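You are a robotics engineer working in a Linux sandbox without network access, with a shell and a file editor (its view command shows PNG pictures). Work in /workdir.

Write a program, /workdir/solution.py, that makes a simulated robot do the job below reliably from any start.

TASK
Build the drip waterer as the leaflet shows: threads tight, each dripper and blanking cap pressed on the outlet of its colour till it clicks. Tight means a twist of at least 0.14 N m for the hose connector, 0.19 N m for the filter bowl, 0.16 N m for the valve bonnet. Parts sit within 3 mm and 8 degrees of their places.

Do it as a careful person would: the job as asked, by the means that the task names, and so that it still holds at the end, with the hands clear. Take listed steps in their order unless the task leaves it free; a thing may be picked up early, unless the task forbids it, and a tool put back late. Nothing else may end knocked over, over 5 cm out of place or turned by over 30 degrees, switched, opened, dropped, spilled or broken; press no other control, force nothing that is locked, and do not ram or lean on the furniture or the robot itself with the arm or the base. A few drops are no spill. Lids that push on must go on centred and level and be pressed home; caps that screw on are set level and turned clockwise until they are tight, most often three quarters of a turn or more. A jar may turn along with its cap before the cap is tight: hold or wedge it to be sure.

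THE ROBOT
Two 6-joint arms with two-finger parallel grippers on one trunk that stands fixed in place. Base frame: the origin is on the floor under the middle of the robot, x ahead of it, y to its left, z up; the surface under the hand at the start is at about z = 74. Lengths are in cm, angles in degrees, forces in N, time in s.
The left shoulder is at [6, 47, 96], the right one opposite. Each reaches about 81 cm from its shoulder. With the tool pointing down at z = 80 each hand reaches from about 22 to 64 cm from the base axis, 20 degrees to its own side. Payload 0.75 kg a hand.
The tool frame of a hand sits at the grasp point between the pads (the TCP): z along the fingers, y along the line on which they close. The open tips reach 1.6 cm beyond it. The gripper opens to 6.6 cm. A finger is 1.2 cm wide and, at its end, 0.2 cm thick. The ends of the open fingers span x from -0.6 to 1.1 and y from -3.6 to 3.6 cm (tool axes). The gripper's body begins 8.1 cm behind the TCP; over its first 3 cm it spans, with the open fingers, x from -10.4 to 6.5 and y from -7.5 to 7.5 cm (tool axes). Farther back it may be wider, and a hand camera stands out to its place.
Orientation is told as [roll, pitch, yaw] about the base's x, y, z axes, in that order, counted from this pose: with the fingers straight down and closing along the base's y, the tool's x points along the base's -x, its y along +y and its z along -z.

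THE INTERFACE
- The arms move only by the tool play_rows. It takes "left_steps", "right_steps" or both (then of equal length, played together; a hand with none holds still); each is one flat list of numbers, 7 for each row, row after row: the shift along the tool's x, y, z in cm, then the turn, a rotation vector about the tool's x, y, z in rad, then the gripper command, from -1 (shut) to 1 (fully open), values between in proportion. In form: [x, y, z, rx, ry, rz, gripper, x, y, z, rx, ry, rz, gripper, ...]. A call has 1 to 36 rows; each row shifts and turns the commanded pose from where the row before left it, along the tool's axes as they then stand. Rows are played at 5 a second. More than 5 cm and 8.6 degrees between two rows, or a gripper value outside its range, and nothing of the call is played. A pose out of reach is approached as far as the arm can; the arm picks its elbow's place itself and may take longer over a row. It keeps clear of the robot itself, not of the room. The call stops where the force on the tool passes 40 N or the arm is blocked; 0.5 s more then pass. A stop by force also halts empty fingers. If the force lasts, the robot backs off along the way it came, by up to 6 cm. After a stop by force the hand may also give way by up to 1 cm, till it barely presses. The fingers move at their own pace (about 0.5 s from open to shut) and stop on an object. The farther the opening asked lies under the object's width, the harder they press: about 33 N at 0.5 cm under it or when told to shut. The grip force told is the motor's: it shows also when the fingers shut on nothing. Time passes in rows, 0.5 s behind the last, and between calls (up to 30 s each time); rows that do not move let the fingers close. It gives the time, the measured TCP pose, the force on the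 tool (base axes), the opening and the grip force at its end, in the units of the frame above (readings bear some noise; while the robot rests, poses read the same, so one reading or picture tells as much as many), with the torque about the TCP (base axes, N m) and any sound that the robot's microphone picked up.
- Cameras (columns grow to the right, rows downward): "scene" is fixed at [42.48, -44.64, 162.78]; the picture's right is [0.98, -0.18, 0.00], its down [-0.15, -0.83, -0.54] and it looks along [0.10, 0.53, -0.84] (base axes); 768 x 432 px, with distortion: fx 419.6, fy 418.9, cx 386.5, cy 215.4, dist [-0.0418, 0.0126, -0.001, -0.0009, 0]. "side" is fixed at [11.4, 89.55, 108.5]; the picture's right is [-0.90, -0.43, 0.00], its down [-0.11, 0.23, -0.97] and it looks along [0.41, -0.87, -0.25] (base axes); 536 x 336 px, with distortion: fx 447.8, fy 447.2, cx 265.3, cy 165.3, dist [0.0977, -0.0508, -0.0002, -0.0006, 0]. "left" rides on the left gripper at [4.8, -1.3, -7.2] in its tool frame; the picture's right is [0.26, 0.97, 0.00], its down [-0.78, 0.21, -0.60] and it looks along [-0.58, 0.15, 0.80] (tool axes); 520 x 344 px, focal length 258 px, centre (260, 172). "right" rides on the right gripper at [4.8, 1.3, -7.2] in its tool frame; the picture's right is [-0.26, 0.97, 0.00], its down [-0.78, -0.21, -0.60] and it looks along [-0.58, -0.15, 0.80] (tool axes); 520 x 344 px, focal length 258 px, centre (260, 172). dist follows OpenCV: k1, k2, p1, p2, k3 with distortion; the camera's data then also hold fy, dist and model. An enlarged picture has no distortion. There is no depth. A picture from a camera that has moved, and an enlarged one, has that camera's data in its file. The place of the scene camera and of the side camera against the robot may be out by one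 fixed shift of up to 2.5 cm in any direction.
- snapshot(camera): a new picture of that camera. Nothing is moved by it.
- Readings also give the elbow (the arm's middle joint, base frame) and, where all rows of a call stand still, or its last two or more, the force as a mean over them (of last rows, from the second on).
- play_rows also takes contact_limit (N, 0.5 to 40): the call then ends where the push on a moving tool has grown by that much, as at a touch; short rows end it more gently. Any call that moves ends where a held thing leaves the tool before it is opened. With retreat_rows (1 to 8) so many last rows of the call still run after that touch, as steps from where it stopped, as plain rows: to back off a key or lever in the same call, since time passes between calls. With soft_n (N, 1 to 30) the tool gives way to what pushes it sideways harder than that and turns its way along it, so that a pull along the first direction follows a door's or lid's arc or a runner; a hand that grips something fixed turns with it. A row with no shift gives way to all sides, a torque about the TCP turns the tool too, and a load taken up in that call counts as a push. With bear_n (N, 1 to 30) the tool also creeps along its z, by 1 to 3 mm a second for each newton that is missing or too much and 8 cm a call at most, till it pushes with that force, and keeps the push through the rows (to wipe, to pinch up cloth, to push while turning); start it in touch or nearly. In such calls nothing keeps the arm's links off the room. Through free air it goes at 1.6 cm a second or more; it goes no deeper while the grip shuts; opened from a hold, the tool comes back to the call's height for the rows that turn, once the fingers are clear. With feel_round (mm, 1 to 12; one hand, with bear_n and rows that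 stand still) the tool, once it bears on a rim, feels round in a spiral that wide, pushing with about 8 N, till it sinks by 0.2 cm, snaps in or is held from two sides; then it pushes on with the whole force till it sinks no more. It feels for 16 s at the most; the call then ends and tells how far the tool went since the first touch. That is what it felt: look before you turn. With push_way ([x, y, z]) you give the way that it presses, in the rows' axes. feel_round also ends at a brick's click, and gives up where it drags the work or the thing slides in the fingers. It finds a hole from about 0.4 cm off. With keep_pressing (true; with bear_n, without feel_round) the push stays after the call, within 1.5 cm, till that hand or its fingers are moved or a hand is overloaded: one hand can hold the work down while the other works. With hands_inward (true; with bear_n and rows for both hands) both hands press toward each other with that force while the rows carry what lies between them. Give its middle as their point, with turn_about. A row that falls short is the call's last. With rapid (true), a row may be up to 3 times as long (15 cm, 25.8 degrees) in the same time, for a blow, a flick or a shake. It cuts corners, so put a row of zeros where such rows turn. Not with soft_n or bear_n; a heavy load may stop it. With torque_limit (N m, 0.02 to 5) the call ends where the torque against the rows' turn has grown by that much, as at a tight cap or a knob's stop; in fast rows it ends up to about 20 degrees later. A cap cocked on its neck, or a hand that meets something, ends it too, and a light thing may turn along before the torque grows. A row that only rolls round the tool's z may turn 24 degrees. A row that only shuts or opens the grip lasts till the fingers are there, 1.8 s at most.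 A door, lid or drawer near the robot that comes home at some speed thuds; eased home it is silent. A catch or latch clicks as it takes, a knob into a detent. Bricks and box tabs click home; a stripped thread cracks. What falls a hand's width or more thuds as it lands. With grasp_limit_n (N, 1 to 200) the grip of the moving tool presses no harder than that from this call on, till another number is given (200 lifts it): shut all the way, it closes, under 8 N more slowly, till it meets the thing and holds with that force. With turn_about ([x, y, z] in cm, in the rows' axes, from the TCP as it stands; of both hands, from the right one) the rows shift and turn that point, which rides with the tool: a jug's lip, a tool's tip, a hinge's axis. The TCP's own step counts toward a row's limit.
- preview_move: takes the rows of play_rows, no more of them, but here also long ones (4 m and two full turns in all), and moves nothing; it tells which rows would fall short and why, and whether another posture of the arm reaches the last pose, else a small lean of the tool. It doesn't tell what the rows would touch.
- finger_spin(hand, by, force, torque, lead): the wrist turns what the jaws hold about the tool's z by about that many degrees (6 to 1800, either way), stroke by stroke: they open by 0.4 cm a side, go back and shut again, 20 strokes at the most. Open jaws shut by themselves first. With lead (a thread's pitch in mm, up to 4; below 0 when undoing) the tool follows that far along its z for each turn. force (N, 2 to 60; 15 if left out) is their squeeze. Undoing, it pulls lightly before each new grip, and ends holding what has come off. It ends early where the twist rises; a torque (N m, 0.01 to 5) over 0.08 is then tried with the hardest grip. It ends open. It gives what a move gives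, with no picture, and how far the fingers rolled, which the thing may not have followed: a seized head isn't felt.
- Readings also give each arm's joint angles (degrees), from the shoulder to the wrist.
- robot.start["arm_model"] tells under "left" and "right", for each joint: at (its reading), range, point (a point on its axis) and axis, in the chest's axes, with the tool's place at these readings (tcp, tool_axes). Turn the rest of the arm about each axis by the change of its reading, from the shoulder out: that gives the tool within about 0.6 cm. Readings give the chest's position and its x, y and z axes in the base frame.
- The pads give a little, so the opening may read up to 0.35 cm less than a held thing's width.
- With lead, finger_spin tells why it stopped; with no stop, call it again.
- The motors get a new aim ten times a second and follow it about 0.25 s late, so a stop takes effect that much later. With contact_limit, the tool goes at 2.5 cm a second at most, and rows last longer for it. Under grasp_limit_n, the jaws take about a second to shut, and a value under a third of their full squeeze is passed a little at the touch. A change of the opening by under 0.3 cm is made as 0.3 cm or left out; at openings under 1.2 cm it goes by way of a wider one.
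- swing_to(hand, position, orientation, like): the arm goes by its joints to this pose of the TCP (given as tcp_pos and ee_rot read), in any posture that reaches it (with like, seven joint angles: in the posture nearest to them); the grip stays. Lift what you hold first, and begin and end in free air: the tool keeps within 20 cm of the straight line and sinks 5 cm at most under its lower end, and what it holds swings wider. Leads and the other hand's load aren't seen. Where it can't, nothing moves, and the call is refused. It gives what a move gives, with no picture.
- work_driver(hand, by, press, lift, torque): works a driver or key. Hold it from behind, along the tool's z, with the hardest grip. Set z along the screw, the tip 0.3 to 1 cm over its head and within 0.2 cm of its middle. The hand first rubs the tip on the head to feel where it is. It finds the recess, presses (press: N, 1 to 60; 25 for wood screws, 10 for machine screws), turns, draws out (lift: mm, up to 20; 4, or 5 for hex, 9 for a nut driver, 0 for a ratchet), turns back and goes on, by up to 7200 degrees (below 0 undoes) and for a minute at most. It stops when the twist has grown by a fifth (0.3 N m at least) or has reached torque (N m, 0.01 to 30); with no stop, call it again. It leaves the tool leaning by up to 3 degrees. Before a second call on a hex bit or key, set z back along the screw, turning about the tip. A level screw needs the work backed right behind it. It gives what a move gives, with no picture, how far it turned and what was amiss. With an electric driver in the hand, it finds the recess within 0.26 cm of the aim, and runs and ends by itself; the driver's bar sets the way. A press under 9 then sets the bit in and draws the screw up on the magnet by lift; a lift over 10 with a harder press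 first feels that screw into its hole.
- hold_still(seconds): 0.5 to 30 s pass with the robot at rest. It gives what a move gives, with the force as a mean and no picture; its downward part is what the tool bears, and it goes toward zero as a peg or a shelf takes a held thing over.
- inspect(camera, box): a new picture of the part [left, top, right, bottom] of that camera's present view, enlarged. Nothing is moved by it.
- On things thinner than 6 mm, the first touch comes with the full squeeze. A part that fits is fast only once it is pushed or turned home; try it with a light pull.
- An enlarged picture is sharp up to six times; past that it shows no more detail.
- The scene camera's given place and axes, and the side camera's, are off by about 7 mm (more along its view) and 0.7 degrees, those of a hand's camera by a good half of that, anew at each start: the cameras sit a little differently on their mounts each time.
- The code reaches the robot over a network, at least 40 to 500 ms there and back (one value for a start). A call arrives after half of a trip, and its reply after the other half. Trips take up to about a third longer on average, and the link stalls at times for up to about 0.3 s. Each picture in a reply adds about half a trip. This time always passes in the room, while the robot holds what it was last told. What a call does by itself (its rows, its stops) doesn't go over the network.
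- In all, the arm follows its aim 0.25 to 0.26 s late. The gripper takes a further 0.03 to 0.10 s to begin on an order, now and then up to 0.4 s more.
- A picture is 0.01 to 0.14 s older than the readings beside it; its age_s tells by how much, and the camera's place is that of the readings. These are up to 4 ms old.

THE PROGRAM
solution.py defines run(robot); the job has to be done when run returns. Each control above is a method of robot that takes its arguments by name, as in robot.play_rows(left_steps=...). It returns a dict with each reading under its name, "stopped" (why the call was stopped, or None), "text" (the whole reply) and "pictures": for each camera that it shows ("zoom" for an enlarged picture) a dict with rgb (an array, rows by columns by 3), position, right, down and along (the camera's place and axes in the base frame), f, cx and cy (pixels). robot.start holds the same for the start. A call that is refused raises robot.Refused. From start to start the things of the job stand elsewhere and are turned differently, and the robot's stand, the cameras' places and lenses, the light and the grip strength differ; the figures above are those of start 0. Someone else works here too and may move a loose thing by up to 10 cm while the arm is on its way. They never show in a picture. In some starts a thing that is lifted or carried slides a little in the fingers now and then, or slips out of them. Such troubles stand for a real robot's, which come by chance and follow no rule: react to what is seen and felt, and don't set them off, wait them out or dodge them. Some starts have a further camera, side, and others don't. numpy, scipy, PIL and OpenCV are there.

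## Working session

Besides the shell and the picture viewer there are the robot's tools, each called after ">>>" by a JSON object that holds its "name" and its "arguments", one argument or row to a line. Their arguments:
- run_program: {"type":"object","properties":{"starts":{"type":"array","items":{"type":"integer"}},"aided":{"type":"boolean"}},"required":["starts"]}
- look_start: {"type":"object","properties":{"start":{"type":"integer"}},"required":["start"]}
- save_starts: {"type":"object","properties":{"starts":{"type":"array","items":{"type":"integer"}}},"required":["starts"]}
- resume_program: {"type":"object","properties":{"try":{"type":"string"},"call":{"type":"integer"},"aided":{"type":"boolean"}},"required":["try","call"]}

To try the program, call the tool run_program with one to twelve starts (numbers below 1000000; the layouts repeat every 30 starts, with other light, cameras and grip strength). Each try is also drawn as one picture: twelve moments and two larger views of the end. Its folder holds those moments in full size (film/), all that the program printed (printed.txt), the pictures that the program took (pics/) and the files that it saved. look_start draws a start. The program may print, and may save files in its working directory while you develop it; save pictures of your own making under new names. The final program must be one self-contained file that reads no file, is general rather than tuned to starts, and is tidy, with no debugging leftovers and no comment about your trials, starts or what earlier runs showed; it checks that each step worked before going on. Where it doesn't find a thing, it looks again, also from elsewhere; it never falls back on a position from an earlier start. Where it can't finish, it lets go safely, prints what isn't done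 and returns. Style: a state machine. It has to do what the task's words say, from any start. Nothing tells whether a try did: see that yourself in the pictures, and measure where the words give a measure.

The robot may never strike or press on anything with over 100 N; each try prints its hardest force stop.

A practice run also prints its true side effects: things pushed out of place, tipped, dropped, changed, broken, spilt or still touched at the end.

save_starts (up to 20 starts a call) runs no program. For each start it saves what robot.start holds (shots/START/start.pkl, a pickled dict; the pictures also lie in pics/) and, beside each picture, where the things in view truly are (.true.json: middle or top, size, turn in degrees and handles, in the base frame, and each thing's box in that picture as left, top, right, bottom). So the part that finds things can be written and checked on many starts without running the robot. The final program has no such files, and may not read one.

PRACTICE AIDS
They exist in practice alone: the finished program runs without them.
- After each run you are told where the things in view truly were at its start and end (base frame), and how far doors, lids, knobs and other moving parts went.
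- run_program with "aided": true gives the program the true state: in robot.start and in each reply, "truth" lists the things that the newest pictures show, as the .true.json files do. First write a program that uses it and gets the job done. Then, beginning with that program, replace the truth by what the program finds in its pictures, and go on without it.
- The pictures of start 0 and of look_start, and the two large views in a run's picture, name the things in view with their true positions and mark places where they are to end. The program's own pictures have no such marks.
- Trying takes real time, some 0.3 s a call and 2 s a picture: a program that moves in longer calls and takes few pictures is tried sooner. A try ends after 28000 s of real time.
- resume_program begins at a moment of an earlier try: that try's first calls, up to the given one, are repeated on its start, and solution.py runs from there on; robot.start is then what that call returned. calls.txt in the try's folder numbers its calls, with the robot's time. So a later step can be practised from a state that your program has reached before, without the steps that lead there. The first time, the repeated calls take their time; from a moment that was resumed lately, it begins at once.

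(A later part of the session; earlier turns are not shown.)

```bash
cd /workdir && cat src/e_arm.py src/f_calibration.py
```

```text
# ---------------------------------------------------------------- the arms

UPPER_ARM, FOREARM, HAND = np.array([5.955, 0.0, 30.0]), 30.0, 19.98
JOINT_LOW = np.array([-165, -95, 30, -100, 12, -168]) * DEG
JOINT_HIGH = np.array([165, 69.3, 165, 100, 120, 168]) * DEG
FULL_OPENING, FULL_SQUEEZE = 6.6, 200
TRAVEL_Z, COMB_PITCH = TABLE + 19, 0.11
STIFFNESS = np.array([250, 500, 330, 120, 160, 60]) / DEG
BACK_OFF = np.array([0.6, -2.8, -1.5, 0.8, 1.8, 1.0]) * DEG
# Corners of a finger in the tool's frame; y counts outward from its pad.
FINGER = np.array([(0.4, 0, 1.6), (-0.4, 0, 1.6), (0.4, 0.25, 1.6), (1.6, 0, -2.5), (1.6, 2.6, -2.5),
                   (-1, 0, -4), (-1, 4, -4), (1.5, 0, -5.5), (1.5, 4, -5.5), (-3, 0, -7.5), (-3, 4, -7.5)])


def chain(shoulder, q):
    """The tool's pose, and a point and the axis of each joint."""
    r1 = rot_z(q[0])
    r2 = r1 @ rot_y(q[1])
    r3 = r2 @ rot_y(q[2])
    r4 = r3 @ rot_z(q[3])
    r5 = r4 @ rot_y(q[4])
    elbow = shoulder + r2 @ UPPER_ARM
    wrist = elbow + FOREARM * r3[:, 2]
    return (frame(r5 @ rot_z(q[5]), wrist + HAND * r5[:, 2]),
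            np.array([shoulder, shoulder, elbow, wrist, wrist, wrist]),
            np.array([r1[:, 2], r1[:, 1], r1[:, 1], r3[:, 2], r4[:, 1], r5[:, 2]]))


def forward(shoulder, q):
    return chain(shoulder, q)[0]


def rows_between(shoulder, path):
    """The tool's shift and turn from each set of joint angles to the next."""
    poses = [forward(shoulder, q) for q in path]
    return np.array([pose_step(inverse(a) @ b) for a, b in zip(poses, poses[1:])])


def backward(shoulder, pose):
    """The elbow-up joint angles for a tool pose; the arm is stretched where it falls short."""
    wrist = pose[:3, 3] - HAND * pose[:3, 2] - shoulder
    upper, crook = norm(UPPER_ARM), np.arctan2(UPPER_ARM[0], UPPER_ARM[2])
    bend = np.arccos(np.clip((wrist @ wrist - upper ** 2 - FOREARM ** 2) / (2 * upper * FOREARM), -1, 1))
    lean = np.arctan2(norm(wrist[:2]), wrist[2]) - np.arctan2(FOREARM * np.sin(bend), upper + FOREARM * np.cos(bend))
    m = (rot_z(heading(wrist)) @ rot_y(lean + bend)).T @ pose[:3, :3]
    return np.array([heading(wrist), lean - crook, bend + crook, np.arctan2(m[1, 2], m[0, 2]),
                     np.arccos(np.clip(m[2, 2], -1, 1)), np.arctan2(m[2, 1], -m[2, 0])])


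def tool_pose(position, yaw, tilt=0.0, spin=0.0):
    """Fingers down, leaning by tilt so that they point toward yaw, then spun about their axis."""
    return frame(rot_z(yaw) @ rot_y(-tilt) @ rot_z(spin) @ TOOL_DOWN, position)


def usual_lag(q, way):
    """How far friction and weight keep the joints behind their aims after a move that way."""
    load = 5.4 * np.sin(q[1] + 0.2) + 4.1 * np.sin(q[1] + q[2])
    rising = np.array([0.17, 1.3 - 0.18 * load, 0.5, 0.1, 0.25, 0.25])
    falling = np.array([-0.17, -0.2 - 0.26 * load, -0.5, -0.1, -0.35, -0.25])
    return np.where(way > 0, rising, falling) * DEG


def deflection(shoulder, q, force):
    """How far the joints' aims have to lead for the tool to exert the force."""
    pose, points, axes = chain(shoulder, q)
    return np.cross(axes, pose[:3, 3] - points) @ force / STIFFNESS


class Dropped(Exception):
    """The held thing has left the fingers."""


class Obstructed(Exception):
    """A move was stopped by force, or fell short."""


class Arm:
    """One arm.  Its poses are true ones: the readings corrected by the joint offsets found for it."""

    def __init__(self, robot, side):
        start = robot.start
        self.robot, self.side = robot, side
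        self.sign = 1 if side == "left" else -1
        self.shoulder = np.array(start["chest position"]) + start["arm_model"][side]["point"][1]
        self.base, self.offsets, self.mount = self.shoulder, np.zeros(6), np.eye(4)
        self.opening, self.squeeze, self.snapped = FULL_OPENING, FULL_SQUEEZE, False
        self.update(start)
        self.camera_place = inverse(self.reading) @ Picture(start["pictures"][side]).pose
        self.resume(0.75 * DEG)

    def update(self, reply):
        angles = Rotation.from_euler("xyz", reply[self.side + "_ee_rot"], degrees=True)
        self.reading = frame(angles.as_matrix() @ TOOL_DOWN, reply[self.side + "_tcp_pos"])
        self.joints = backward(self.shoulder, self.reading)
        self.width = reply[self.side + "_grip_width"]
        self.force = np.array(reply[self.side + "_force"])
        self.twist = reply[self.side + "_ft_torque"][2]
        self.reply = reply

    @property
    def pose(self):
        return forward(self.base, self.joints + self.offsets)

    @property
    def camera(self):
        """The hand camera's pose in the tool's frame."""
        return self.camera_place @ self.mount

    def joints_for(self, pose):
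        return backward(self.base, pose) - self.offsets

    def reaches(self, pose):
        q = self.joints_for(pose)
        return bool(np.all((q > JOINT_LOW) & (q < JOINT_HIGH)))

    def bearing(self, position):
        return heading(np.asarray(position)[:2] - self.shoulder[:2])

    def raised(self, pose, level):
        """The pose lifted to the level, and drawn in as far as the arm needs to reach it there."""
        pose = shifted(pose, max(level - pose[2, 3], 0) * UP)
        inward = unit((self.shoulder - pose[:3, 3]) * (1, 1, 0))
        for _ in range(80):
            if self.joints_for(pose)[2] > JOINT_LOW[2]:
                break
            pose = shifted(pose, 0.25 * inward)
        return pose

    def column(self, pose):
        """Joint angles from the pose up to the height of travel."""
        levels = np.linspace(pose[2, 3], max(TRAVEL_Z, pose[2, 3]), int(max(TRAVEL_Z - pose[2, 3], 0) / 1.7) + 2)
        return [self.joints_for(self.raised(pose, level)) for level in levels]

    def play(self, aims, **options):
        """Plays one row for each set of joint aims; tells whether it got through without meeting a given limit."""
        grip = 2 * self.opening / FULL_OPENING - 1
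        for first in range(0, len(aims), 36):
            path = [self.aim] + list(aims[first:first + 36])
            rows = np.ravel([[*step, grip] for step in rows_between(self.shoulder, path)]).tolist()
            self.update(self.robot.play_rows(**{self.side + "_steps": rows}, grasp_limit_n=self.squeeze, **options))
            self.snapped |= "snap" in self.reply["text"] or "click" in self.reply["text"]
            stop = self.reply["stopped"] or ("out of reach" if "out of reach" in self.reply["text"] else None)
            if stop:
                self.resume()
                if "torque grew" in stop:
                    return False
                raise (Dropped if "left the tool" in stop else Obstructed)(stop)
            self.aim, self.lag = path[-1], path[-1] - self.joints
        return True

    def resume(self, sag=0.0):
        """Takes up the aim again after the robot has ended or steered a move by itself."""
        self.aim = self.joints - (0, sag, 0, 0, 0, 0)
        self.lag, self.way = self.aim - self.joints, np.zeros(6)

    def follow(self, path):
        """Moves through the joint angles of the path, with the aims leading by the joints' friction."""
        lag, last, way, aims = self.aim - self.joints, self.joints, self.way.copy(), []
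        ahead = list(path[1:]) + [path[-1]]
        for q, following in zip(path, ahead):
            change = following - last
            turned = (np.abs(change) > 0.25 * DEG) & (np.sign(change) != way)
            way = np.where(turned, np.sign(change), way)
            lag = np.where(turned, usual_lag(q, way), lag + usual_lag(q, way) - usual_lag(last, way))
            aims.append(q + lag)
            last = q
        self.way = way
        self.play(self.divided(aims))

    def divided(self, aims):
        """The aims, with more put between those that lie too far apart for one row."""
        rows, last = [], self.aim
        for aim in aims:
            for count in itertools.count(1):
                between = [last + (aim - last) * k / count for k in range(count + 1)]
                steps = rows_between(self.shoulder, between)
                if np.all(np.linalg.norm(steps.reshape(-1, 2, 3), axis=2) < (4.6, 8.2 * DEG)):
                    break
            rows += between[1:]
            last = aim
        return rows

    def swing(self, goal):
        """Moves joint by joint to the pose, easing in and out, and no lower than both ends."""
        change, floor = self.joints_for(goal) - self.joints, min(goal[2, 3], self.pose[2, 3])
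        rows = max(norm(goal[:3, 3] - self.pose[:3, 3]) / 3.0, np.abs(change / (1, 1, 1, 1, 1, 1.3)).max() / (5.5 * DEG))
        shares = np.linspace(0, 1, int(rows) + 3)[1:]
        path = [self.joints + share * change for share in 0.5 * shares + 0.25 * (1 - np.cos(np.pi * shares))]
        poses = [forward(self.base, q + self.offsets) for q in path]
        self.way = np.zeros(6)
        self.follow([q if pose[2, 3] > floor - 1 else self.joints_for(self.raised(pose, floor - 1))
                     for q, pose in zip(path, poses)])
        doubt = self.joints + usual_lag(self.joints, change) - self.aim
        self.aim = self.aim + np.where(np.abs(change) > 4 * DEG, doubt - np.clip(doubt, -0.3 * DEG, 0.3 * DEG), 0)

    def rise(self):
        if self.pose[2, 3] < TRAVEL_Z - 2:
            self.follow(self.column(self.pose)[1:])

    def travel(self, goal):
        """Moves to the pose over everything that stands on the table."""
        self.rise()
        self.swing(self.raised(goal, TRAVEL_Z))
        if goal[2, 3] < TRAVEL_Z:
            self.follow(self.column(goal)[-2::-1])

    def park(self):
        self.travel(tool_pose((25, 37 * self.sign, 108), 0))

    def slide(self, *goals):
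        """Moves along straight lines through the poses."""
        start, poses = self.pose, []
        for goal in goals:
            shift, twist = goal[:3, 3] - start[:3, 3], turn_vector(goal[:3, :3] @ start[:3, :3].T)
            count = int(max(norm(shift) / 1.5, norm(twist) / (5 * DEG))) + 1
            poses += [frame(turn(twist * k / count) @ start[:3, :3], start[:3, 3] + shift * k / count)
                      for k in range(1, count + 1)]
            start = goal
        self.follow([self.joints_for(pose) for pose in poses])

    def lift(self, height):
        goal, self.way = self.raised(self.pose, self.pose[2, 3] + height), np.zeros(6)
        self.slide(goal)
        for _ in range(3):
            if self.pose[2, 3] < goal[2, 3] - 0.3:
                self.push((goal - self.pose)[:3, 3], 0.5)

    def unload(self):
        """Stops pushing on whatever the tool touches."""
        self.ease(self.joints + (usual_lag(self.joints, 1) + usual_lag(self.joints, -1)) / 2)

    def miss(self, goal, point):
        """The shift and turn (base axes) that a point of the tool still lacks."""
        pose = self.pose
        return np.concatenate([apply(goal, point) - apply(pose, point), turn_vector(goal[:3, :3] @ pose[:3, :3].T)])

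    def push(self, shift, step=0.3, roll=0.0, roll_step=20 * DEG, **options):
        """Shifts the aim along a straight line, as it stands: friction and contact forces stay as they are."""
        pose, count = self.pose, int(max(norm(shift) / step, abs(roll) / roll_step)) + 1
        lag = self.aim - self.joints
        aims = [self.joints_for(shifted(pose, np.multiply(shift, k / count))) + lag for k in range(1, count + 1)]
        return self.play([aim + (0, 0, 0, 0, 0, roll * (k + 1) / count) for k, aim in enumerate(aims)], **options)

    def sink_to(self, level):
        """Lowers the tool till it stands at the level."""
        self.push((level - self.pose[2, 3] + 0.1) * UP, 0.45)
        for _ in range(3):
            if self.pose[2, 3] > level + 0.08:
                self.push(max(level - self.pose[2, 3], -0.25) * UP)

    def feel_down(self, level):
        """Lowers the tool in small steps to the level, or till it rests lightly on something."""
        aimed = self.pose[2, 3]
        while level + 0.05 < self.pose[2, 3] < aimed + 0.3:
            aimed -= 0.17
            self.push(-0.17 * UP)

    def press_home(self, point):
        """Presses down ever harder till there is a click, and keeps the point from straying."""
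        start = apply(self.pose, point)
        for _ in range(16):
            if not self.snapped:
                astray = (apply(self.pose, point) - start) * (1, 1, 0)
                self.bear(-unit(astray) * min(30 * norm(astray), 4) - (4.5 if self.force[2] < 29 else 0) * UP)
        if not self.snapped:
            self.bear(-14 * UP)

    def bear(self, force):
        """Adds to the force that the tool exerts on what it touches."""
        self.ease(self.aim + deflection(self.shoulder, self.joints, np.asarray(force, float)))

    def ease(self, aim):
        self.play(self.divided([self.aim + (aim - self.aim) * share for share in (0.35, 0.7, 1, 1, 1)]))

    def drag(self, shift):
        """Pulls what the fingers hold across the table."""
        start, way = self.pose[:3, 3], unit(shift)
        self.unload()
        self.bear(12 * way + 14 * UP)
        for _ in range(int(norm(shift)) + 6):
            gone = self.pose[:3, 3] - start
            if gone @ way > norm(shift) - 0.3:
                break
            astray = gone - (gone @ way) * way
            self.push(min(1.8, norm(shift) - gone @ way) * way - np.clip(0.6 * astray, -0.7, 0.7), 0.5)
        self.unload()

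    def settle(self, goal, point=(0, 0, 0), across=0.05, height=0.2, tries=8):
        """Brings a point of the tool to where the goal puts it, coming from above each time.

        The joints stick and slip, so each try backs off and comes in from the same side."""
        limits = np.array([across, across, height, 0.6 * DEG, 0.6 * DEG, 2 * DEG])
        target, self.way = self.joints_for(goal), -np.sign(BACK_OFF)
        lag = usual_lag(target, self.way)
        for attempt in range(tries):
            self.play(self.divided([target + lag + share * BACK_OFF for share in (1, 1, 0.7, 0.45, 0.25, 0.1, 0, 0, 0)]))
            miss = self.miss(goal, point) / limits
            if max(norm(miss[:2]), abs(miss[2]), norm(miss[3:5]) / 1.5) < 1 + 0.15 * attempt:
                break
            lag = lag + np.clip(target - self.joints, -DEG, DEG) * (1.0, 0.7, 0.5)[min(attempt, 2)]

    def comb(self, point, level, width):
        """Rests a point lightly on what is under it, and combs outward till it sinks below the level.

        The wrist does the sweeping, as it has the least friction."""
        pose, pivots, axes = chain(self.base, self.joints + self.offsets)
        place, used = apply(pose, point), np.eye(6)[[1, 3, 4]]
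        rates, out = used @ np.cross(axes, place - pivots), unit((place - self.shoulder) * (1, 1, 0))
        outward, sideways = np.linalg.solve(rates.T, np.transpose([out, np.cross(UP, out)])).T @ used
        start = self.aim + used[0] * (level - 0.25 - place[2]) / rates[0, 2]
        self.ease(start)
        for sweep in range(int(np.ceil(2 * width / COMB_PITCH))):
            if apply(self.pose, point)[2] > level:
                self.play([start + outward * COMB_PITCH * (sweep + t) + sideways * (width + 0.08) * np.sin(2 * np.pi * t)
                           for t in np.arange(1, 11) / 10])

    def set_fingers(self, opening, squeeze=None):
        self.opening = float(np.clip(opening, 0, FULL_OPENING))
        self.squeeze = squeeze or self.squeeze
        self.play([self.aim] * 2)

    def photograph(self, box=None):
        """A picture of the hand's camera, or of a part of its view, with the fingers masked."""
        self.play([self.aim])
        if box is None:
            reply, name = self.robot.snapshot(camera=self.side), self.side
        else:
            reply, name = self.robot.inspect(camera=self.side, box=[int(edge) for edge in box]), "zoom"
        picture = Picture(reply["pictures"][name])
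        self.reading = picture.pose @ inverse(self.camera_place)
        self.joints = backward(self.shoulder, self.reading)
        picture.pose = self.pose @ self.camera
        for side in (-1, 1):
            corners = (FINGER + (0, self.width / 2, 0)) * (1, side, 1)
            picture.hide(apply(inverse(self.camera), corners), 0.02)
        return picture

# ---------------------------------------------------------------- calibration

OFFSET_SPREAD = np.array([1.0, 0.5, 0.6, 2.5, 2.2, 2.2]) * DEG
MOUNT_SPREAD = np.array([0.35, 0.35, 0.35, 0.35 * DEG, 0.35 * DEG, 0.35 * DEG])
BASE_SPREAD = np.array([0.5, 0.5, 0.5])
ARM_SCATTER = np.array([0.02, 0.02, 0.02, 0.0006, 0.0006, 0.0006])


class Calibration:
    """Joint offsets, camera mounts and the manifold's place, fitted to all views of the manifold.

    The unknowns are fifteen for each arm, then x, y and yaw for each place the manifold has had."""

    def __init__(self, arms):
        self.arms, self.views = list(arms), []
        self.spread = np.tile(np.concatenate([OFFSET_SPREAD, MOUNT_SPREAD, BASE_SPREAD]), len(arms))
        self.prior = np.zeros(len(self.spread))
        self.values, self.covariance = self.prior.copy(), np.diag(self.spread ** 2)

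    @property
    def manifold(self):
        return on_table(*self.values[-3:])

    def relocate(self, pose, shift, yaw):
        """Begins a new place of the manifold, known to the given shift and yaw."""
        place, spread = [pose[0, 3], pose[1, 3], heading(pose[:, 0])], np.array([shift, shift, yaw])
        self.prior, self.values = np.append(self.prior, place), np.append(self.values, place)
        self.spread = np.append(self.spread, spread)
        self.covariance = np.pad(self.covariance, (0, 3))
        self.covariance[-3:, -3:] = np.diag(spread ** 2)

    def predicted(self, values, arm, joints, end):
        own = values[15 * self.arms.index(arm):][:15]
        camera = forward(arm.shoulder + own[12:], joints + own[:6]) @ arm.camera_place @ step_pose(own[6:12])
        return inverse(camera) @ on_table(*values[end - 3:end])

    def linearised(self, arm, joints, end):
        """The manifold's expected pose in the camera's frame and how it moves with the unknowns."""
        pose = self.predicted(self.values, arm, joints, end)
        rows, first = np.zeros((6, len(self.values))), 15 * self.arms.index(arm)
        for k in [*range(first, first + 15), *range(end - 3, end)]:
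            values = self.values.copy()
            values[k] += 1e-5
            rows[:, k] = pose_step(self.predicted(values, arm, joints, end) @ inverse(pose)) / 1e-5
        return pose, rows

    def expect(self, arm):
        pose, rows = self.linearised(arm, arm.joints, len(self.values))
        return pose, rows @ self.covariance @ rows.T + np.diag((2 * ARM_SCATTER) ** 2)

    def add(self, arm, pose, information):
        """Adds a measured pose of the manifold in the arm's camera and fits the unknowns anew."""
        weight = np.linalg.inv(np.linalg.inv(information + 1e-6 * np.eye(6)) + np.diag(ARM_SCATTER ** 2))
        self.views.append((arm, arm.joints.copy(), len(self.values), pose, weight))
        for robust in (0, 1):
            total, pull = np.diag(self.spread ** -2.0), (self.prior - self.values) / self.spread ** 2
            for owner, joints, end, seen, weight in self.views:
                expected, rows = self.linearised(owner, joints, end)
                miss = pose_step(seen @ inverse(expected))
                weight = weight / (1 + robust * (miss @ weight @ miss) / 30)
                total += rows.T @ weight @ rows
                pull += rows.T @ weight @ miss
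            self.covariance = np.linalg.inv(total)
            self.values = self.values + self.covariance @ pull
        for k, owner in enumerate(self.arms):
            own = self.values[15 * k:][:15]
            owner.offsets, owner.mount, owner.base = own[:6], step_pose(own[6:12]), owner.shoulder + own[12:]
```

```bash
cd /workdir && cat src/g_planning.py
```

```text
# ---------------------------------------------------------------- planning

TIP = 1.6
TILTS = np.array([0, 8, 14, 20, 26, 32, 38, 44, 50]) * DEG
SCREWING_REACH, OUTLET_REACH = 56.0, 66.5
FRICTION_CENTRE, FRICTION_RADIUS = np.array([1.5, 0.0, 0.0]), 16.0


class Loose:
    """A part on the table."""

    def __init__(self, kind, pose, score):
        self.kind, self.pose, self.score, self.moved = kind, pose, score, False

    @property
    def middle(self):
        return apply(self.pose, self.kind.height / 2 * UP)


class Room:
    """What stands on the table: the manifold, the (kind, seat) pairs mounted on it and the loose parts."""

    def __init__(self, manifold=None, mounted=(), loose=()):
        self.manifold, self.mounted, self.loose = manifold, list(mounted), list(loose)

    def only(self, *parts):
        """The same room with no other loose parts than these."""
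        return Room(self.manifold, self.mounted, parts)

    def enter(self, seen, count):
        """Takes in a part that was seen, of whose kind there are so many."""
        same = [part for part in self.loose if part.kind is seen.kind]
        nearest = min(same, key=lambda part: norm(part.middle - seen.middle), default=None)
        if nearest is not None and norm(nearest.middle - seen.middle) < 1.9:
            nearest.pose, nearest.score = seen.pose, seen.score
        elif len(same) < count:
            self.loose.append(seen)
        elif same:
            self.loose[self.loose.index(nearest)] = seen

    def mounted_cylinders(self):
        return [(seat[:2], radius, seat[2] + top) for kind, seat in self.mounted for radius, _, top, _ in kind.layers()]

    def clearance(self, points, without=None):
        """The least distance of the points from everything; heights count threefold, as they are known best."""
        local = apply(inverse(self.manifold), points)
        gaps = [(np.linalg.norm(local[:, :2] - centre, axis=1) - radius, local[:, 2] - top)
                for centre, radius, top in BODY_CYLINDERS + self.mounted_cylinders()]
        gaps += [(np.maximum(low - local, local - high)[:, :2].max(1), local[:, 2] - high[2])
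                 for low, high in (PLATE, BLOCK, PIPE)]
        for part in self.loose:
            if part is not without:
                for centre in apply(part.pose, np.outer((0.15, 0.5, 0.85), UP) * part.kind.height):
                    gaps.append((np.linalg.norm(points[:, :2] - centre[:2], axis=1) - part.kind.radius - 0.3,
                                 points[:, 2] - 2 * part.middle[2] + TABLE))
        return min(3 * local[:, 2].min() + 0.5, *(np.maximum(beside, 3 * above).min() for beside, above in gaps))


@functools.lru_cache
def gripper_points(opening):
    """Points on the fingers, the camera and the body of the gripper."""
    points = [(x, y, -7.0) for x in (3, 5, 6.5) for y in np.linspace(-3, 3, 5)]
    points += [(x, y, -8.1) for x in np.linspace(-10.4, 6.5, 12) for y in np.linspace(-7.5, 7.5, 11)]
    for rise in (0, 0.3, 0.7, 1.2, 1.8, 2.4, 3, 3.7, 4.5, 5.3, 6.2, 7.2, 8.4):
        half, thickness = min(0.55 + 0.37 * rise, 2.7), min(0.2 + 0.42 * rise, 2.6)
        points += [(x, side * (opening / 2 + y), TIP - rise) for side in (-1, 1) for y in (0, thickness)
                   for x in np.linspace(-half, half, 3 + int(rise / 2))]
    return np.array(points)


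def grip_on(tips, tilt):
    """The tool's pose in the frame of an upright cylinder, with the lowest corner of its tips at that height."""
    inset = 0.4 + 0.5 * np.sin(tilt)
    return tool_pose((0, 0, tips + inset * np.cos(tilt) + 0.5 * np.sin(tilt)), 0, tilt) @ frame(None, (inset - TIP) * UP)


def stance(arm, room, foot, grip, opening, lift=4.0, without=None, yaws=None):
    """The best way to have the tool at a part's foot with this grip: its cost and the part's frame."""
    bearing, best = arm.bearing(foot), (np.inf, None)
    for yaw in bearing + np.arange(-150, 151, 10) * DEG if yaws is None else yaws:
        place = frame(rot_z(yaw), foot)
        pose = place @ grip
        joints = [arm.joints_for(shifted(pose, z * UP)) for z in (0, lift)]
        spare = min(np.min(joints - JOINT_LOW), np.min(JOINT_HIGH - joints))
        cost = abs(wrap(yaw - bearing)) + 3 * max(0.0, 1 - spare / (10 * DEG)) ** 2 + 0.5 * abs(joints[0][3])
        if spare < 0 or cost > best[0] or not arm.reaches(arm.raised(pose, TRAVEL_Z)):
            continue
        points = apply(pose, gripper_points(round(opening, 1)))
        gap = room.clearance(points, without)
        toward_leaflet = np.max(points[:, 0] - max(foot[0], 62) - 0.45 * (points[:, 2] - TABLE))
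        cost += 6 * max(0.0, 1.3 - gap) ** 2 + max(0.0, toward_leaflet - 1)
        if gap > 0.3 and cost < best[0]:
            best = cost, place
    return best


def plan_transfer(arm, room, part, target, lift):
    """The cost, the grip and the frame for taking a part so that it can be set down at the target."""
    best, width = (np.inf, None, None), 2 * part.kind.radius
    for tilt in TILTS:
        grip, cost = grip_on(part.kind.tips, tilt), 6 * tilt
        if cost < best[0]:
            taking, place = stance(arm, room, part.pose[:3, 3], grip, width + 1.4, 5.0, part)
            if cost + taking < best[0]:
                cost += taking + stance(arm, room, target, grip, width + 0.7, lift, part)[0]
                best = min(best, (cost, grip, place), key=lambda plan: plan[0])
    return best


def plate_distance(manifold, points):
    local = apply(inverse(manifold), points)
    return np.linalg.norm(np.maximum(np.abs(local[..., :2]) - PLATE[1, :2], 0), axis=-1)


def free_spots(arm, room, part, shunned=()):
    """Places on the table within easy reach where a part has room, away from the shunned points; the best first."""
    spots = np.array([(x, y, TABLE) for x in np.arange(35, 68, 2.0) for y in np.arange(-50, 63, 2.0)])
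    reach = np.linalg.norm(spots[:, :2] - arm.shoulder[:2], axis=1)
    room_left = np.min([plate_distance(room.manifold, spots) - 1.5]
                       + [np.linalg.norm(spots[:, :2] - point[:2], axis=1) - 1.5 for point in shunned]
                       + [np.linalg.norm(spots[:, :2] - other.middle[:2], axis=1) - other.kind.radius
                          for other in room.loose if other is not part], axis=0) - part.kind.radius
    handy = max(50.0, norm((part.middle - arm.shoulder)[:2]) - 9)
    costs = 0.1 * np.linalg.norm(spots - part.middle, axis=1) + np.maximum(6 - room_left, 0) + 0.3 * np.abs(reach - handy)
    usable = (reach > 36) & (reach < handy + 5) & (room_left > 2)
    return spots[usable][np.argsort(costs[usable])][:20]


def reach_lacking(manifold, arms, seats):
    """By how much the arms fall short of working on these seats with the manifold at this place."""
    lacks = [31 - apply(manifold, PLATE[1] * [(1, 1, 0), (1, -1, 0), (-1, 1, 0), (-1, -1, 0)])[:, 0].min()]
    for seat in seats:
        arm, reach = (arms[1], OUTLET_REACH) if seat[0] > 0 else (arms[0], SCREWING_REACH)
        lacks.append(norm((apply(manifold, seat) - arm.shoulder)[:2]) - reach)
    return max(lacks)


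def dragged(manifold, handle, way, length):
    """The manifold's poses, cm by cm, as it is pulled by the handle."""
    poses = [manifold]
    for _ in range(length):
        lever = poses[-1][:3, :3] @ (handle - FRICTION_CENTRE)
        swivel = rot_z(np.cross(lever, way)[2] / (FRICTION_RADIUS ** 2 + lever @ lever)) @ poses[-1][:3, :3]
        poses.append(frame(swivel, apply(poses[-1], handle) + way - swivel @ handle))
    return poses


def in_the_way(room, sweep):
    """The loose parts that the manifold would touch, or leave without room for the fingers."""
    return [part for part in room.loose if min(
        min(plate_distance(pose, part.middle) for pose in sweep) - 1.2 * min(1, norm(sweep[-1][:3, 3] - sweep[0][:3, 3]) / 4),
        plate_distance(sweep[-1], part.middle) - 1.5) < part.kind.radius
        and plate_distance(sweep[0], part.middle) > min(plate_distance(pose, part.middle) for pose in sweep) + 0.2]


def plan_pull(arms, room, seats):
    """How to pull the manifold into reach: arm, tool pose, opening, shift and the poses it goes through."""
    taken = [tuple(seat[:2]) for kind, seat in room.mounted if kind not in (SCREEN, PISTON, SPRING)]
    handles = [((x, 0), radius, (4.3, 5.25)) for x, radius, _ in PORTS.values()]
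    handles += [(outlet, POST_RADIUS, (6.05,)) for outlet in OUTLETS]
    options = []
    for (centre, radius, levels), angle in itertools.product(handles, np.arange(0, 360, 10) * DEG):
        if centre not in taken:
            handle, way = np.array([*centre, 0.0]), rot_z(angle)[:, 0]
            sweep = dragged(room.manifold, handle, way, 20)
            lacks = [max(reach_lacking(pose, arms, seats), 0) + 0.05 * k for k, pose in enumerate(sweep)]
            sweep = sweep[:max(int(np.argmin(lacks)), 1) + 1]
            cost = 4 * min(lacks) + 2 * len(in_the_way(room, sweep)) + (8 if radius < 1 else 0)
            options.append((cost, handle, radius, levels, angle, sweep))
    best = (np.inf, None)
    for cost, handle, radius, levels, angle, sweep in sorted(options, key=lambda option: option[0])[:40]:
        shift, opening = apply(sweep[-1], handle) - apply(sweep[0], handle), min(2 * radius + 1.6, FULL_OPENING)
        yaws = [angle + side * np.pi / 2 + slant * DEG for side in (-1, 1) for slant in (-20, -10, 0, 10, 20)]
        for arm, tips, tilt in itertools.product(arms, levels, TILTS):
            total = cost + 3 * tilt + (tips == 5.25)
            if total < best[0]:
                grip = grip_on(tips, tilt)
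                taking, place = stance(arm, room, apply(room.manifold, handle), grip, opening, yaws=yaws)
                if total + 0.5 * taking < best[0] and arm.reaches(shifted(place @ grip, shift)):
                    best = total + 0.5 * taking, (arm, place @ grip, opening, shift, sweep)
    return best[1]


def plan_strokes(arm, room, foot, kind):
    """The longest run of the last joint in which the upright fingers can turn a part on its neck."""
    grip, runs = grip_on(kind.tips, 0), [[]]
    upright = frame(rot_z(arm.bearing(foot)), foot) @ grip
    for roll in np.arange(-160, 161, 4) * DEG:
        pose = upright @ frame(rot_z(roll - arm.joints_for(upright)[5]))
        if room.clearance(apply(pose, gripper_points(round(2 * kind.radius + 0.6, 1)))) > 0.25:
            runs[-1].append((roll, pose))
        else:
            runs.append([])
    run = max(runs, key=len)
    return (run[0][1], run[0][0], run[-1][0]) if len(run) > 5 and arm.reaches(run[0][1]) else None


def viewpoint(arm, target, distance, tilt=0.0, yaw=0.0, spin=0.0):
    """A pose from which the hand's camera has the target in the free upper part of its picture."""
    for lean in np.arange(tilt, 45 * DEG, 4 * DEG):
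        axes = tool_pose((0, 0, 0), arm.bearing(target) + yaw * arm.sign, lean, spin * arm.sign)[:3, :3]
        sight = axes @ unit((-0.3, 0.08 * arm.sign, 0.95))
        position = target - axes @ arm.camera[:3, 3] - distance * sight
        position = position - sight * max(0.0, (TABLE + 15 - position[2]) / max(-sight[2], 0.3))
        pose = frame(axes, position)
        if arm.reaches(pose) and arm.reaches(arm.raised(pose, TRAVEL_Z)) and position[0] < 58:
            return pose
    return None


def overlook(arm, pose):
    """A pose well above a grip, with the same turn, from which the camera sees the place of that grip."""
    sight = pose[:3, :3] @ unit((-0.3, 0.08 * arm.sign, 0.95))
    camera = pose[:3, :3] @ arm.camera[:3, 3]
    above = shifted(pose, -camera - sight * (12 + camera[2]) / max(-sight[2], 0.45))
    above[2, 3] = pose[2, 3] + 12
    return arm.raised(above, 0) if arm.reaches(arm.raised(above, 0)) else arm.raised(pose, pose[2, 3] + 12)
```

```bash
cd /workdir && sed -n 1,290p src/h_job.py
```

```text
# ---------------------------------------------------------------- the job

class Step:
    """A step of the leaflet.

    The part's foot is free above the height clear, meets its seat at entry, and stops at rest."""

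    def __init__(self, stage, kind, seat, clear, entry, rest, twist=None):
        self.stage, self.kind, self.seat, self.twist = stage, kind, np.array(seat, float), twist
        self.clear, self.entry, self.rest = clear, entry, rest
        self.clicks = kind in RIGHT_KINDS
        self.combing = 0.24 if self.clicks else 0.0


def leaflet_steps(outlet_kinds):
    """The steps in their order; the twists are readings, which hold the wrist's friction too."""
    tap, filter_, valve = ((PORTS[name][0], 0, SEAT_Z) for name in ("tap", "filter", "valve"))
    steps = [Step(1, SCREEN, filter_, NECK_Z, NECK_Z, SEAT_Z),
             Step(2, BOWL, filter_, 11.0, NECK_Z, 6.7, twist=0.36),
             Step(3, PISTON, valve, NECK_Z, NECK_Z, SEAT_Z),
             Step(4, SPRING, np.add(valve, 2.4 * UP), 9.2, 9.2, 8.2),
             Step(5, BONNET, valve, 10.2, NECK_Z, 6.4, twist=0.32),
             Step(6, CONNECTOR, tap, NECK_Z, NECK_Z, 6.4, twist=0.30)]
    steps += [Step(8 if kind is CAP else 7, kind, (*outlet, SEAT_Z), 6.8, 6.8, 5.8)
              for outlet, kind in zip(OUTLETS, outlet_kinds)]
    return sorted(steps, key=lambda step: step.stage)


# Views of the manifold: place along it, distance, then tilt, yaw and spin of the tool in degrees.
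CALIBRATION_VIEWS = [(0, 38, 5, 0, 0), (-3, 30, 25, 20, 0), (0, 28, 0, 0, 70), (3, 28, 0, 0, 140), (0, 26, 20, -30, 40),
                     (-3, 24, -10, 0, 0), (0, 28, 20, 30, -50), (3, 30, 0, 0, -110), (0, 22, 10, 0, -20)]
# Views of an arm's part of the table: bearing from the middle of that part in degrees, reach, spin of the tool.
TABLE_VIEWS = [(0, 38, 0), (0, 54, 0), (0, 69, 0), (22, 62, 20), (22, 44, 20), (-22, 44, -20), (-22, 62, -20),
               (0, 74, 30), (0, 48, 60), (35, 55, 0), (-35, 55, 0)]
LOOSE_FIT = np.diag([1, 1, 1, 0.05, 0.05, 0.05]) ** 2
STANDING_MODES = np.diag([1, 1, 0.5, 0.01, 0.01, 0])[:5]


def held_modes(kind):
    """How a part may sit off its expected place between the pads."""
    pivot, pitch, roll = kind.tips + 0.6, 2 * DEG, 0.7 * DEG
    return np.array([(0.2, 0, 0, 0, 0, 0), (0, 0.1, 0, 0, 0, 0), (0, 0, 0.25, 0, 0, 0),
                     (-pivot * pitch, 0, 0, 0, pitch, 0), (0, pivot * roll, 0, roll, 0, 0)])


class GiveUp(Exception):
    """The job can't be finished."""


class Job:
    """The state machine: each state does one thing, checks it and names the next state."""

    def __init__(self, robot):
        self.robot, self.arms = robot, [Arm(robot, "left"), Arm(robot, "right")]
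        self.calibration, self.room = Calibration(self.arms), Room()
        self.arm, self.steps, self.rings = None, None, [[] for _ in OUTLETS]
        self.part = self.step = self.spot = self.grip = self.place = self.held = self.grasped = self.pull_plan = None
        self.counts, self.sighted = collections.Counter(), False

    def run(self):
        state = self.calibrate
        while state is not None:
            try:
                self.count("states", 600, "too many attempts")
                state = state()
            except Dropped:
                state = self.after_drop
            except (Obstructed, self.robot.Refused):
                state = self.after_bump
            except GiveUp as reason:
                state = self.give_up(reason)

    # ------------------------------------------------------------ helpers

    def count(self, what, limit, reason):
        self.counts[what] += 1
        if self.counts[what] > limit:
            raise GiveUp(reason)
        return self.counts[what] - 1

    def use(self, arm):
        """Gives the table to this arm."""
        other = self.arms[arm is self.arms[0]]
        if self.arm is not arm:
            self.arm = other
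            other.park()
        self.arm = arm
        return arm

    def arm_for(self, kind):
        return self.arms[kind in RIGHT_KINDS]

    def view(self, target, distance, tilt=0, yaw=0, spin=0):
        """A picture of the target from a new viewpoint, or None where the arm can't get there."""
        pose = viewpoint(self.arm, np.asarray(target, float), distance, tilt * DEG, yaw * DEG, spin * DEG)
        if pose is None:
            return None
        self.arm.opening = FULL_OPENING
        self.arm.travel(pose)
        return self.arm.photograph()

    def see_manifold(self, picture):
        """Measures the manifold near its last place; tells whether it is there."""
        guess, covariance = self.calibration.expect(self.arm)
        mounted = self.room.mounted_cylinders()
        for search in (False, True)[int(np.trace(covariance[:3, :3]) > 0.3 ** 2):]:
            start = search_manifold(picture, guess, covariance + 0.02 * LOOSE_FIT, mounted) if search else None
            pose, information, matched, expected = fit_manifold([picture], guess, LOOSE_FIT, mounted, start)
            if matched > (max(0.42 * expected, 25) if search else max(0.3 * expected, 10)):
                self.calibration.add(self.arm, pose, information)
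                self.room.manifold = self.calibration.manifold
                picture.pose = self.arm.pose @ self.arm.camera
                for ring, colours in zip(self.rings, ring_colours(picture, pose, mounted)):
                    ring += list(colours)
                return True
        return False

    def find_manifold(self):
        """Looks for the manifold from high above, with no idea of where it stands."""
        for x, y, yaw in [(52, 11, 25), (60, 11, 0), (44, 11, 25), (52, 22, 10), (52, 0, 40)]:
            picture = self.view((x, y, TABLE), 46, 5, yaw)
            place = spot_manifold(picture) if picture else None
            for turned in (0, np.pi) if place else ():
                pose = on_table(place[0], place[1], place[2] + turned)
                self.calibration.relocate(pose, 2.0 if self.room.manifold is None else 1.0, 4 * DEG)
                if self.see_manifold(picture):
                    return
        raise GiveUp("the manifold can't be found")

    def measure_manifold(self, views):
        """Looks at the manifold from these viewpoints, and searches for it where it has gone."""
        misses = 0
        for along, distance, *angles in views:
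            picture = self.view(apply(self.room.manifold, (along + 2 - 4 * self.arm.sign, -1, 4)), distance, *angles)
            misses = 0 if picture is None or self.see_manifold(picture) else misses + 1
            if misses == 2:
                self.find_manifold()

    def see_parts(self, picture):
        """Takes the loose parts that the picture shows into the room."""
        found = find_parts(picture, self.room, LEFT_KINDS + RIGHT_KINDS)
        for part in found:
            self.room.enter(part, sum(step.kind is part.kind for step in self.steps))
        return found

    def see_standing(self, picture, kind, pose, spread):
        """Where a part stands that is expected at the pose, or None where it isn't there."""
        modes = STANDING_MODES * (spread, spread, spread, 1, 1, 1)
        seen, support = fit_part(picture, kind, inverse(picture.pose) @ pose, modes)
        return picture.pose @ seen if support > 0.42 else None

    def see_held(self):
        """Measures the part in the fingers, and the manifold under it; tells whether the part is there."""
        picture, kind = self.arm.photograph(), self.part.kind
        pose, support = fit_part(picture, kind, self.grasped, held_modes(kind))
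        if support < 0.68:
            slid, better = fit_part(picture, kind, self.held, 4 * held_modes(kind))
            if better > max(support + 0.08, 0.45):
                self.grasped, pose, support = slid, slid, better
        if support > 0.45:
            self.held = pose
        picture.hide(apply(self.held, kind.hull()), 0.01)
        if self.step is not None and self.see_manifold(picture):
            self.sighted = True
        return support > 0.45

    def foot(self):
        """The foot of the held part in the manifold's frame."""
        return (inverse(self.room.manifold) @ self.arm.pose @ self.arm.camera @ self.held)[:3, 3]

    def holding(self, position, yaw):
        """The tool's pose that has the held part upright at the position."""
        return frame(rot_z(yaw), position) @ inverse(self.arm.camera @ self.held)

    def let_go(self, lift=4.0):
        self.arm.unload()
        self.arm.set_fingers(self.arm.width + 0.9)
        self.held = None
        self.arm.lift(lift)

    def plan_move(self, part, shunned, room):
        """The part, a free spot for it, and the grip and frame for taking it there; None where there is none."""
        arm = self.arm_for(part.kind)
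        for spot in free_spots(arm, room, part, shunned):
            cost, grip, place = plan_transfer(arm, room, part, spot, 4.0)
            if grip is not None:
                return part, spot, grip, place
        return None

    def plan_freeing(self, part, shunned=()):
        """Plans to move a part, or else a neighbour that keeps the fingers from it; tells whether that can be done."""
        self.count("moves", 25, "there is no room to take the " + part.kind.name)
        plan = self.plan_move(part, shunned, self.room)
        alone = plan or self.plan_move(part, shunned, self.room.only(part))
        if alone and not plan:
            points = apply(alone[3] @ alone[2], gripper_points(round(2 * part.kind.radius + 1.4, 1)))
            shunned = [*shunned, *points[points[:, 2] < TABLE + 8]]
            gaps = {other: self.room.only(other).clearance(points) for other in self.room.loose if other is not part}
            for other in sorted(gaps, key=gaps.get):
                if gaps[other] < 1.3 and not plan:
                    plan = self.plan_move(other, shunned, self.room)
        if plan:
            self.step, (self.part, self.spot, self.grip, self.place) = None, plan
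        return bool(plan)

    # ------------------------------------------------------------ states

    def calibrate(self):
        """Finds the manifold, and by it the errors of both arms and their cameras; reads the rings."""
        for arm in self.arms[::-1]:
            self.use(arm)
            if self.room.manifold is None:
                self.find_manifold()
            self.measure_manifold(CALIBRATION_VIEWS)
        self.steps = leaflet_steps(outlet_kinds(self.rings))
        return self.choose

    def missing(self, kinds):
        return [kind for kind in kinds if sum(step.kind is kind for step in self.steps)
                > sum(part.kind is kind for part in self.room.loose)]

    def survey(self):
        """Looks over the table for the parts whose places aren't known."""
        self.count("surveys", 5, "parts can't be found")
        for arm, kinds in zip(self.arms, (LEFT_KINDS, RIGHT_KINDS)):
            for bearing, reach, spin in TABLE_VIEWS:
                if self.missing(kinds):
                    self.use(arm)
                    way = rot_z((bearing * arm.sign + (-8 if arm.sign > 0 else 33)) * DEG)[:, 0]
                    picture = self.view((*(arm.shoulder + reach * way)[:2], TABLE), 34, 0, 0, spin)
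                    if picture is not None:
                        self.see_parts(picture)
        return self.choose

    def choose(self):
        """Decides what is to be done next."""
        if not self.steps:
            return self.finish
        if self.missing(LEFT_KINDS + RIGHT_KINDS):
            return self.survey
        seats = [step.seat for step in self.steps]
        if reach_lacking(self.room.manifold, self.arms, seats) > (0.9 if self.counts["pulls"] < 2 else 1.8):
            self.pull_plan = plan_pull(self.arms, self.room, seats)
            if self.pull_plan is None:
                raise GiveUp("the manifold is out of reach")
            blocking = in_the_way(self.room, self.pull_plan[-1])
            if not blocking:
                return self.pull
            swept = np.vstack([apply(pose, BORDER_POINTS[::2]) for pose in self.pull_plan[-1]])
            return self.approach if any(self.plan_freeing(part, swept) for part in blocking) else self.pull
        options = []
        for step, part in itertools.product(self.steps, self.room.loose):
            if step.stage == self.steps[0].stage and part.kind is step.kind:
                cost, grip, place = plan_transfer(self.arm_for(part.kind), self.room, part,
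                                                  apply(self.room.manifold, step.seat), step.clear - step.rest + 3)
                options.append((cost, step, part, grip, place))
        cost, self.step, self.part, self.grip, self.place = min(
            options, key=lambda option: option[0] + 0.8 * option[1].seat[0])
        if cost == np.inf or (cost > 9 and not self.part.moved):
            if not self.plan_freeing(self.part) and cost == np.inf:
                raise GiveUp("there is no room to take the " + self.part.kind.name)
        return self.approach

    def pull(self):
        """Pulls the manifold nearer by one of its ports."""
        self.count("pulls", 7, "the manifold can't be pulled into reach")
        arm, pose, opening, shift, sweep = self.pull_plan
        self.use(arm).opening = opening
        self.part = None
        hover = shifted(pose, 3.3 * UP)
        arm.travel(hover)
        arm.settle(hover, across=0.12)
        before = self.room.manifold
        if not self.see_manifold(arm.photograph()) or norm((self.room.manifold - before)[:3, 3]) > 0.4:
            return self.relocate
        arm.sink_to(pose[2, 3])
        arm.set_fingers(0, FULL_SQUEEZE)
        start = arm.pose[:3, 3]
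        with contextlib.suppress(Dropped, Obstructed):
            arm.drag(shift)
        gone = int(np.clip(round((arm.pose[:3, 3] - start) @ unit(shift)), 0, len(sweep) - 1))
        arm.set_fingers(opening)
        self.room.manifold = sweep[gone]
        return self.relocate

    def relocate(self):
        """Measures the manifold anew after it has moved."""
        self.calibration.relocate(self.room.manifold, 1.2, 5 * DEG)
```

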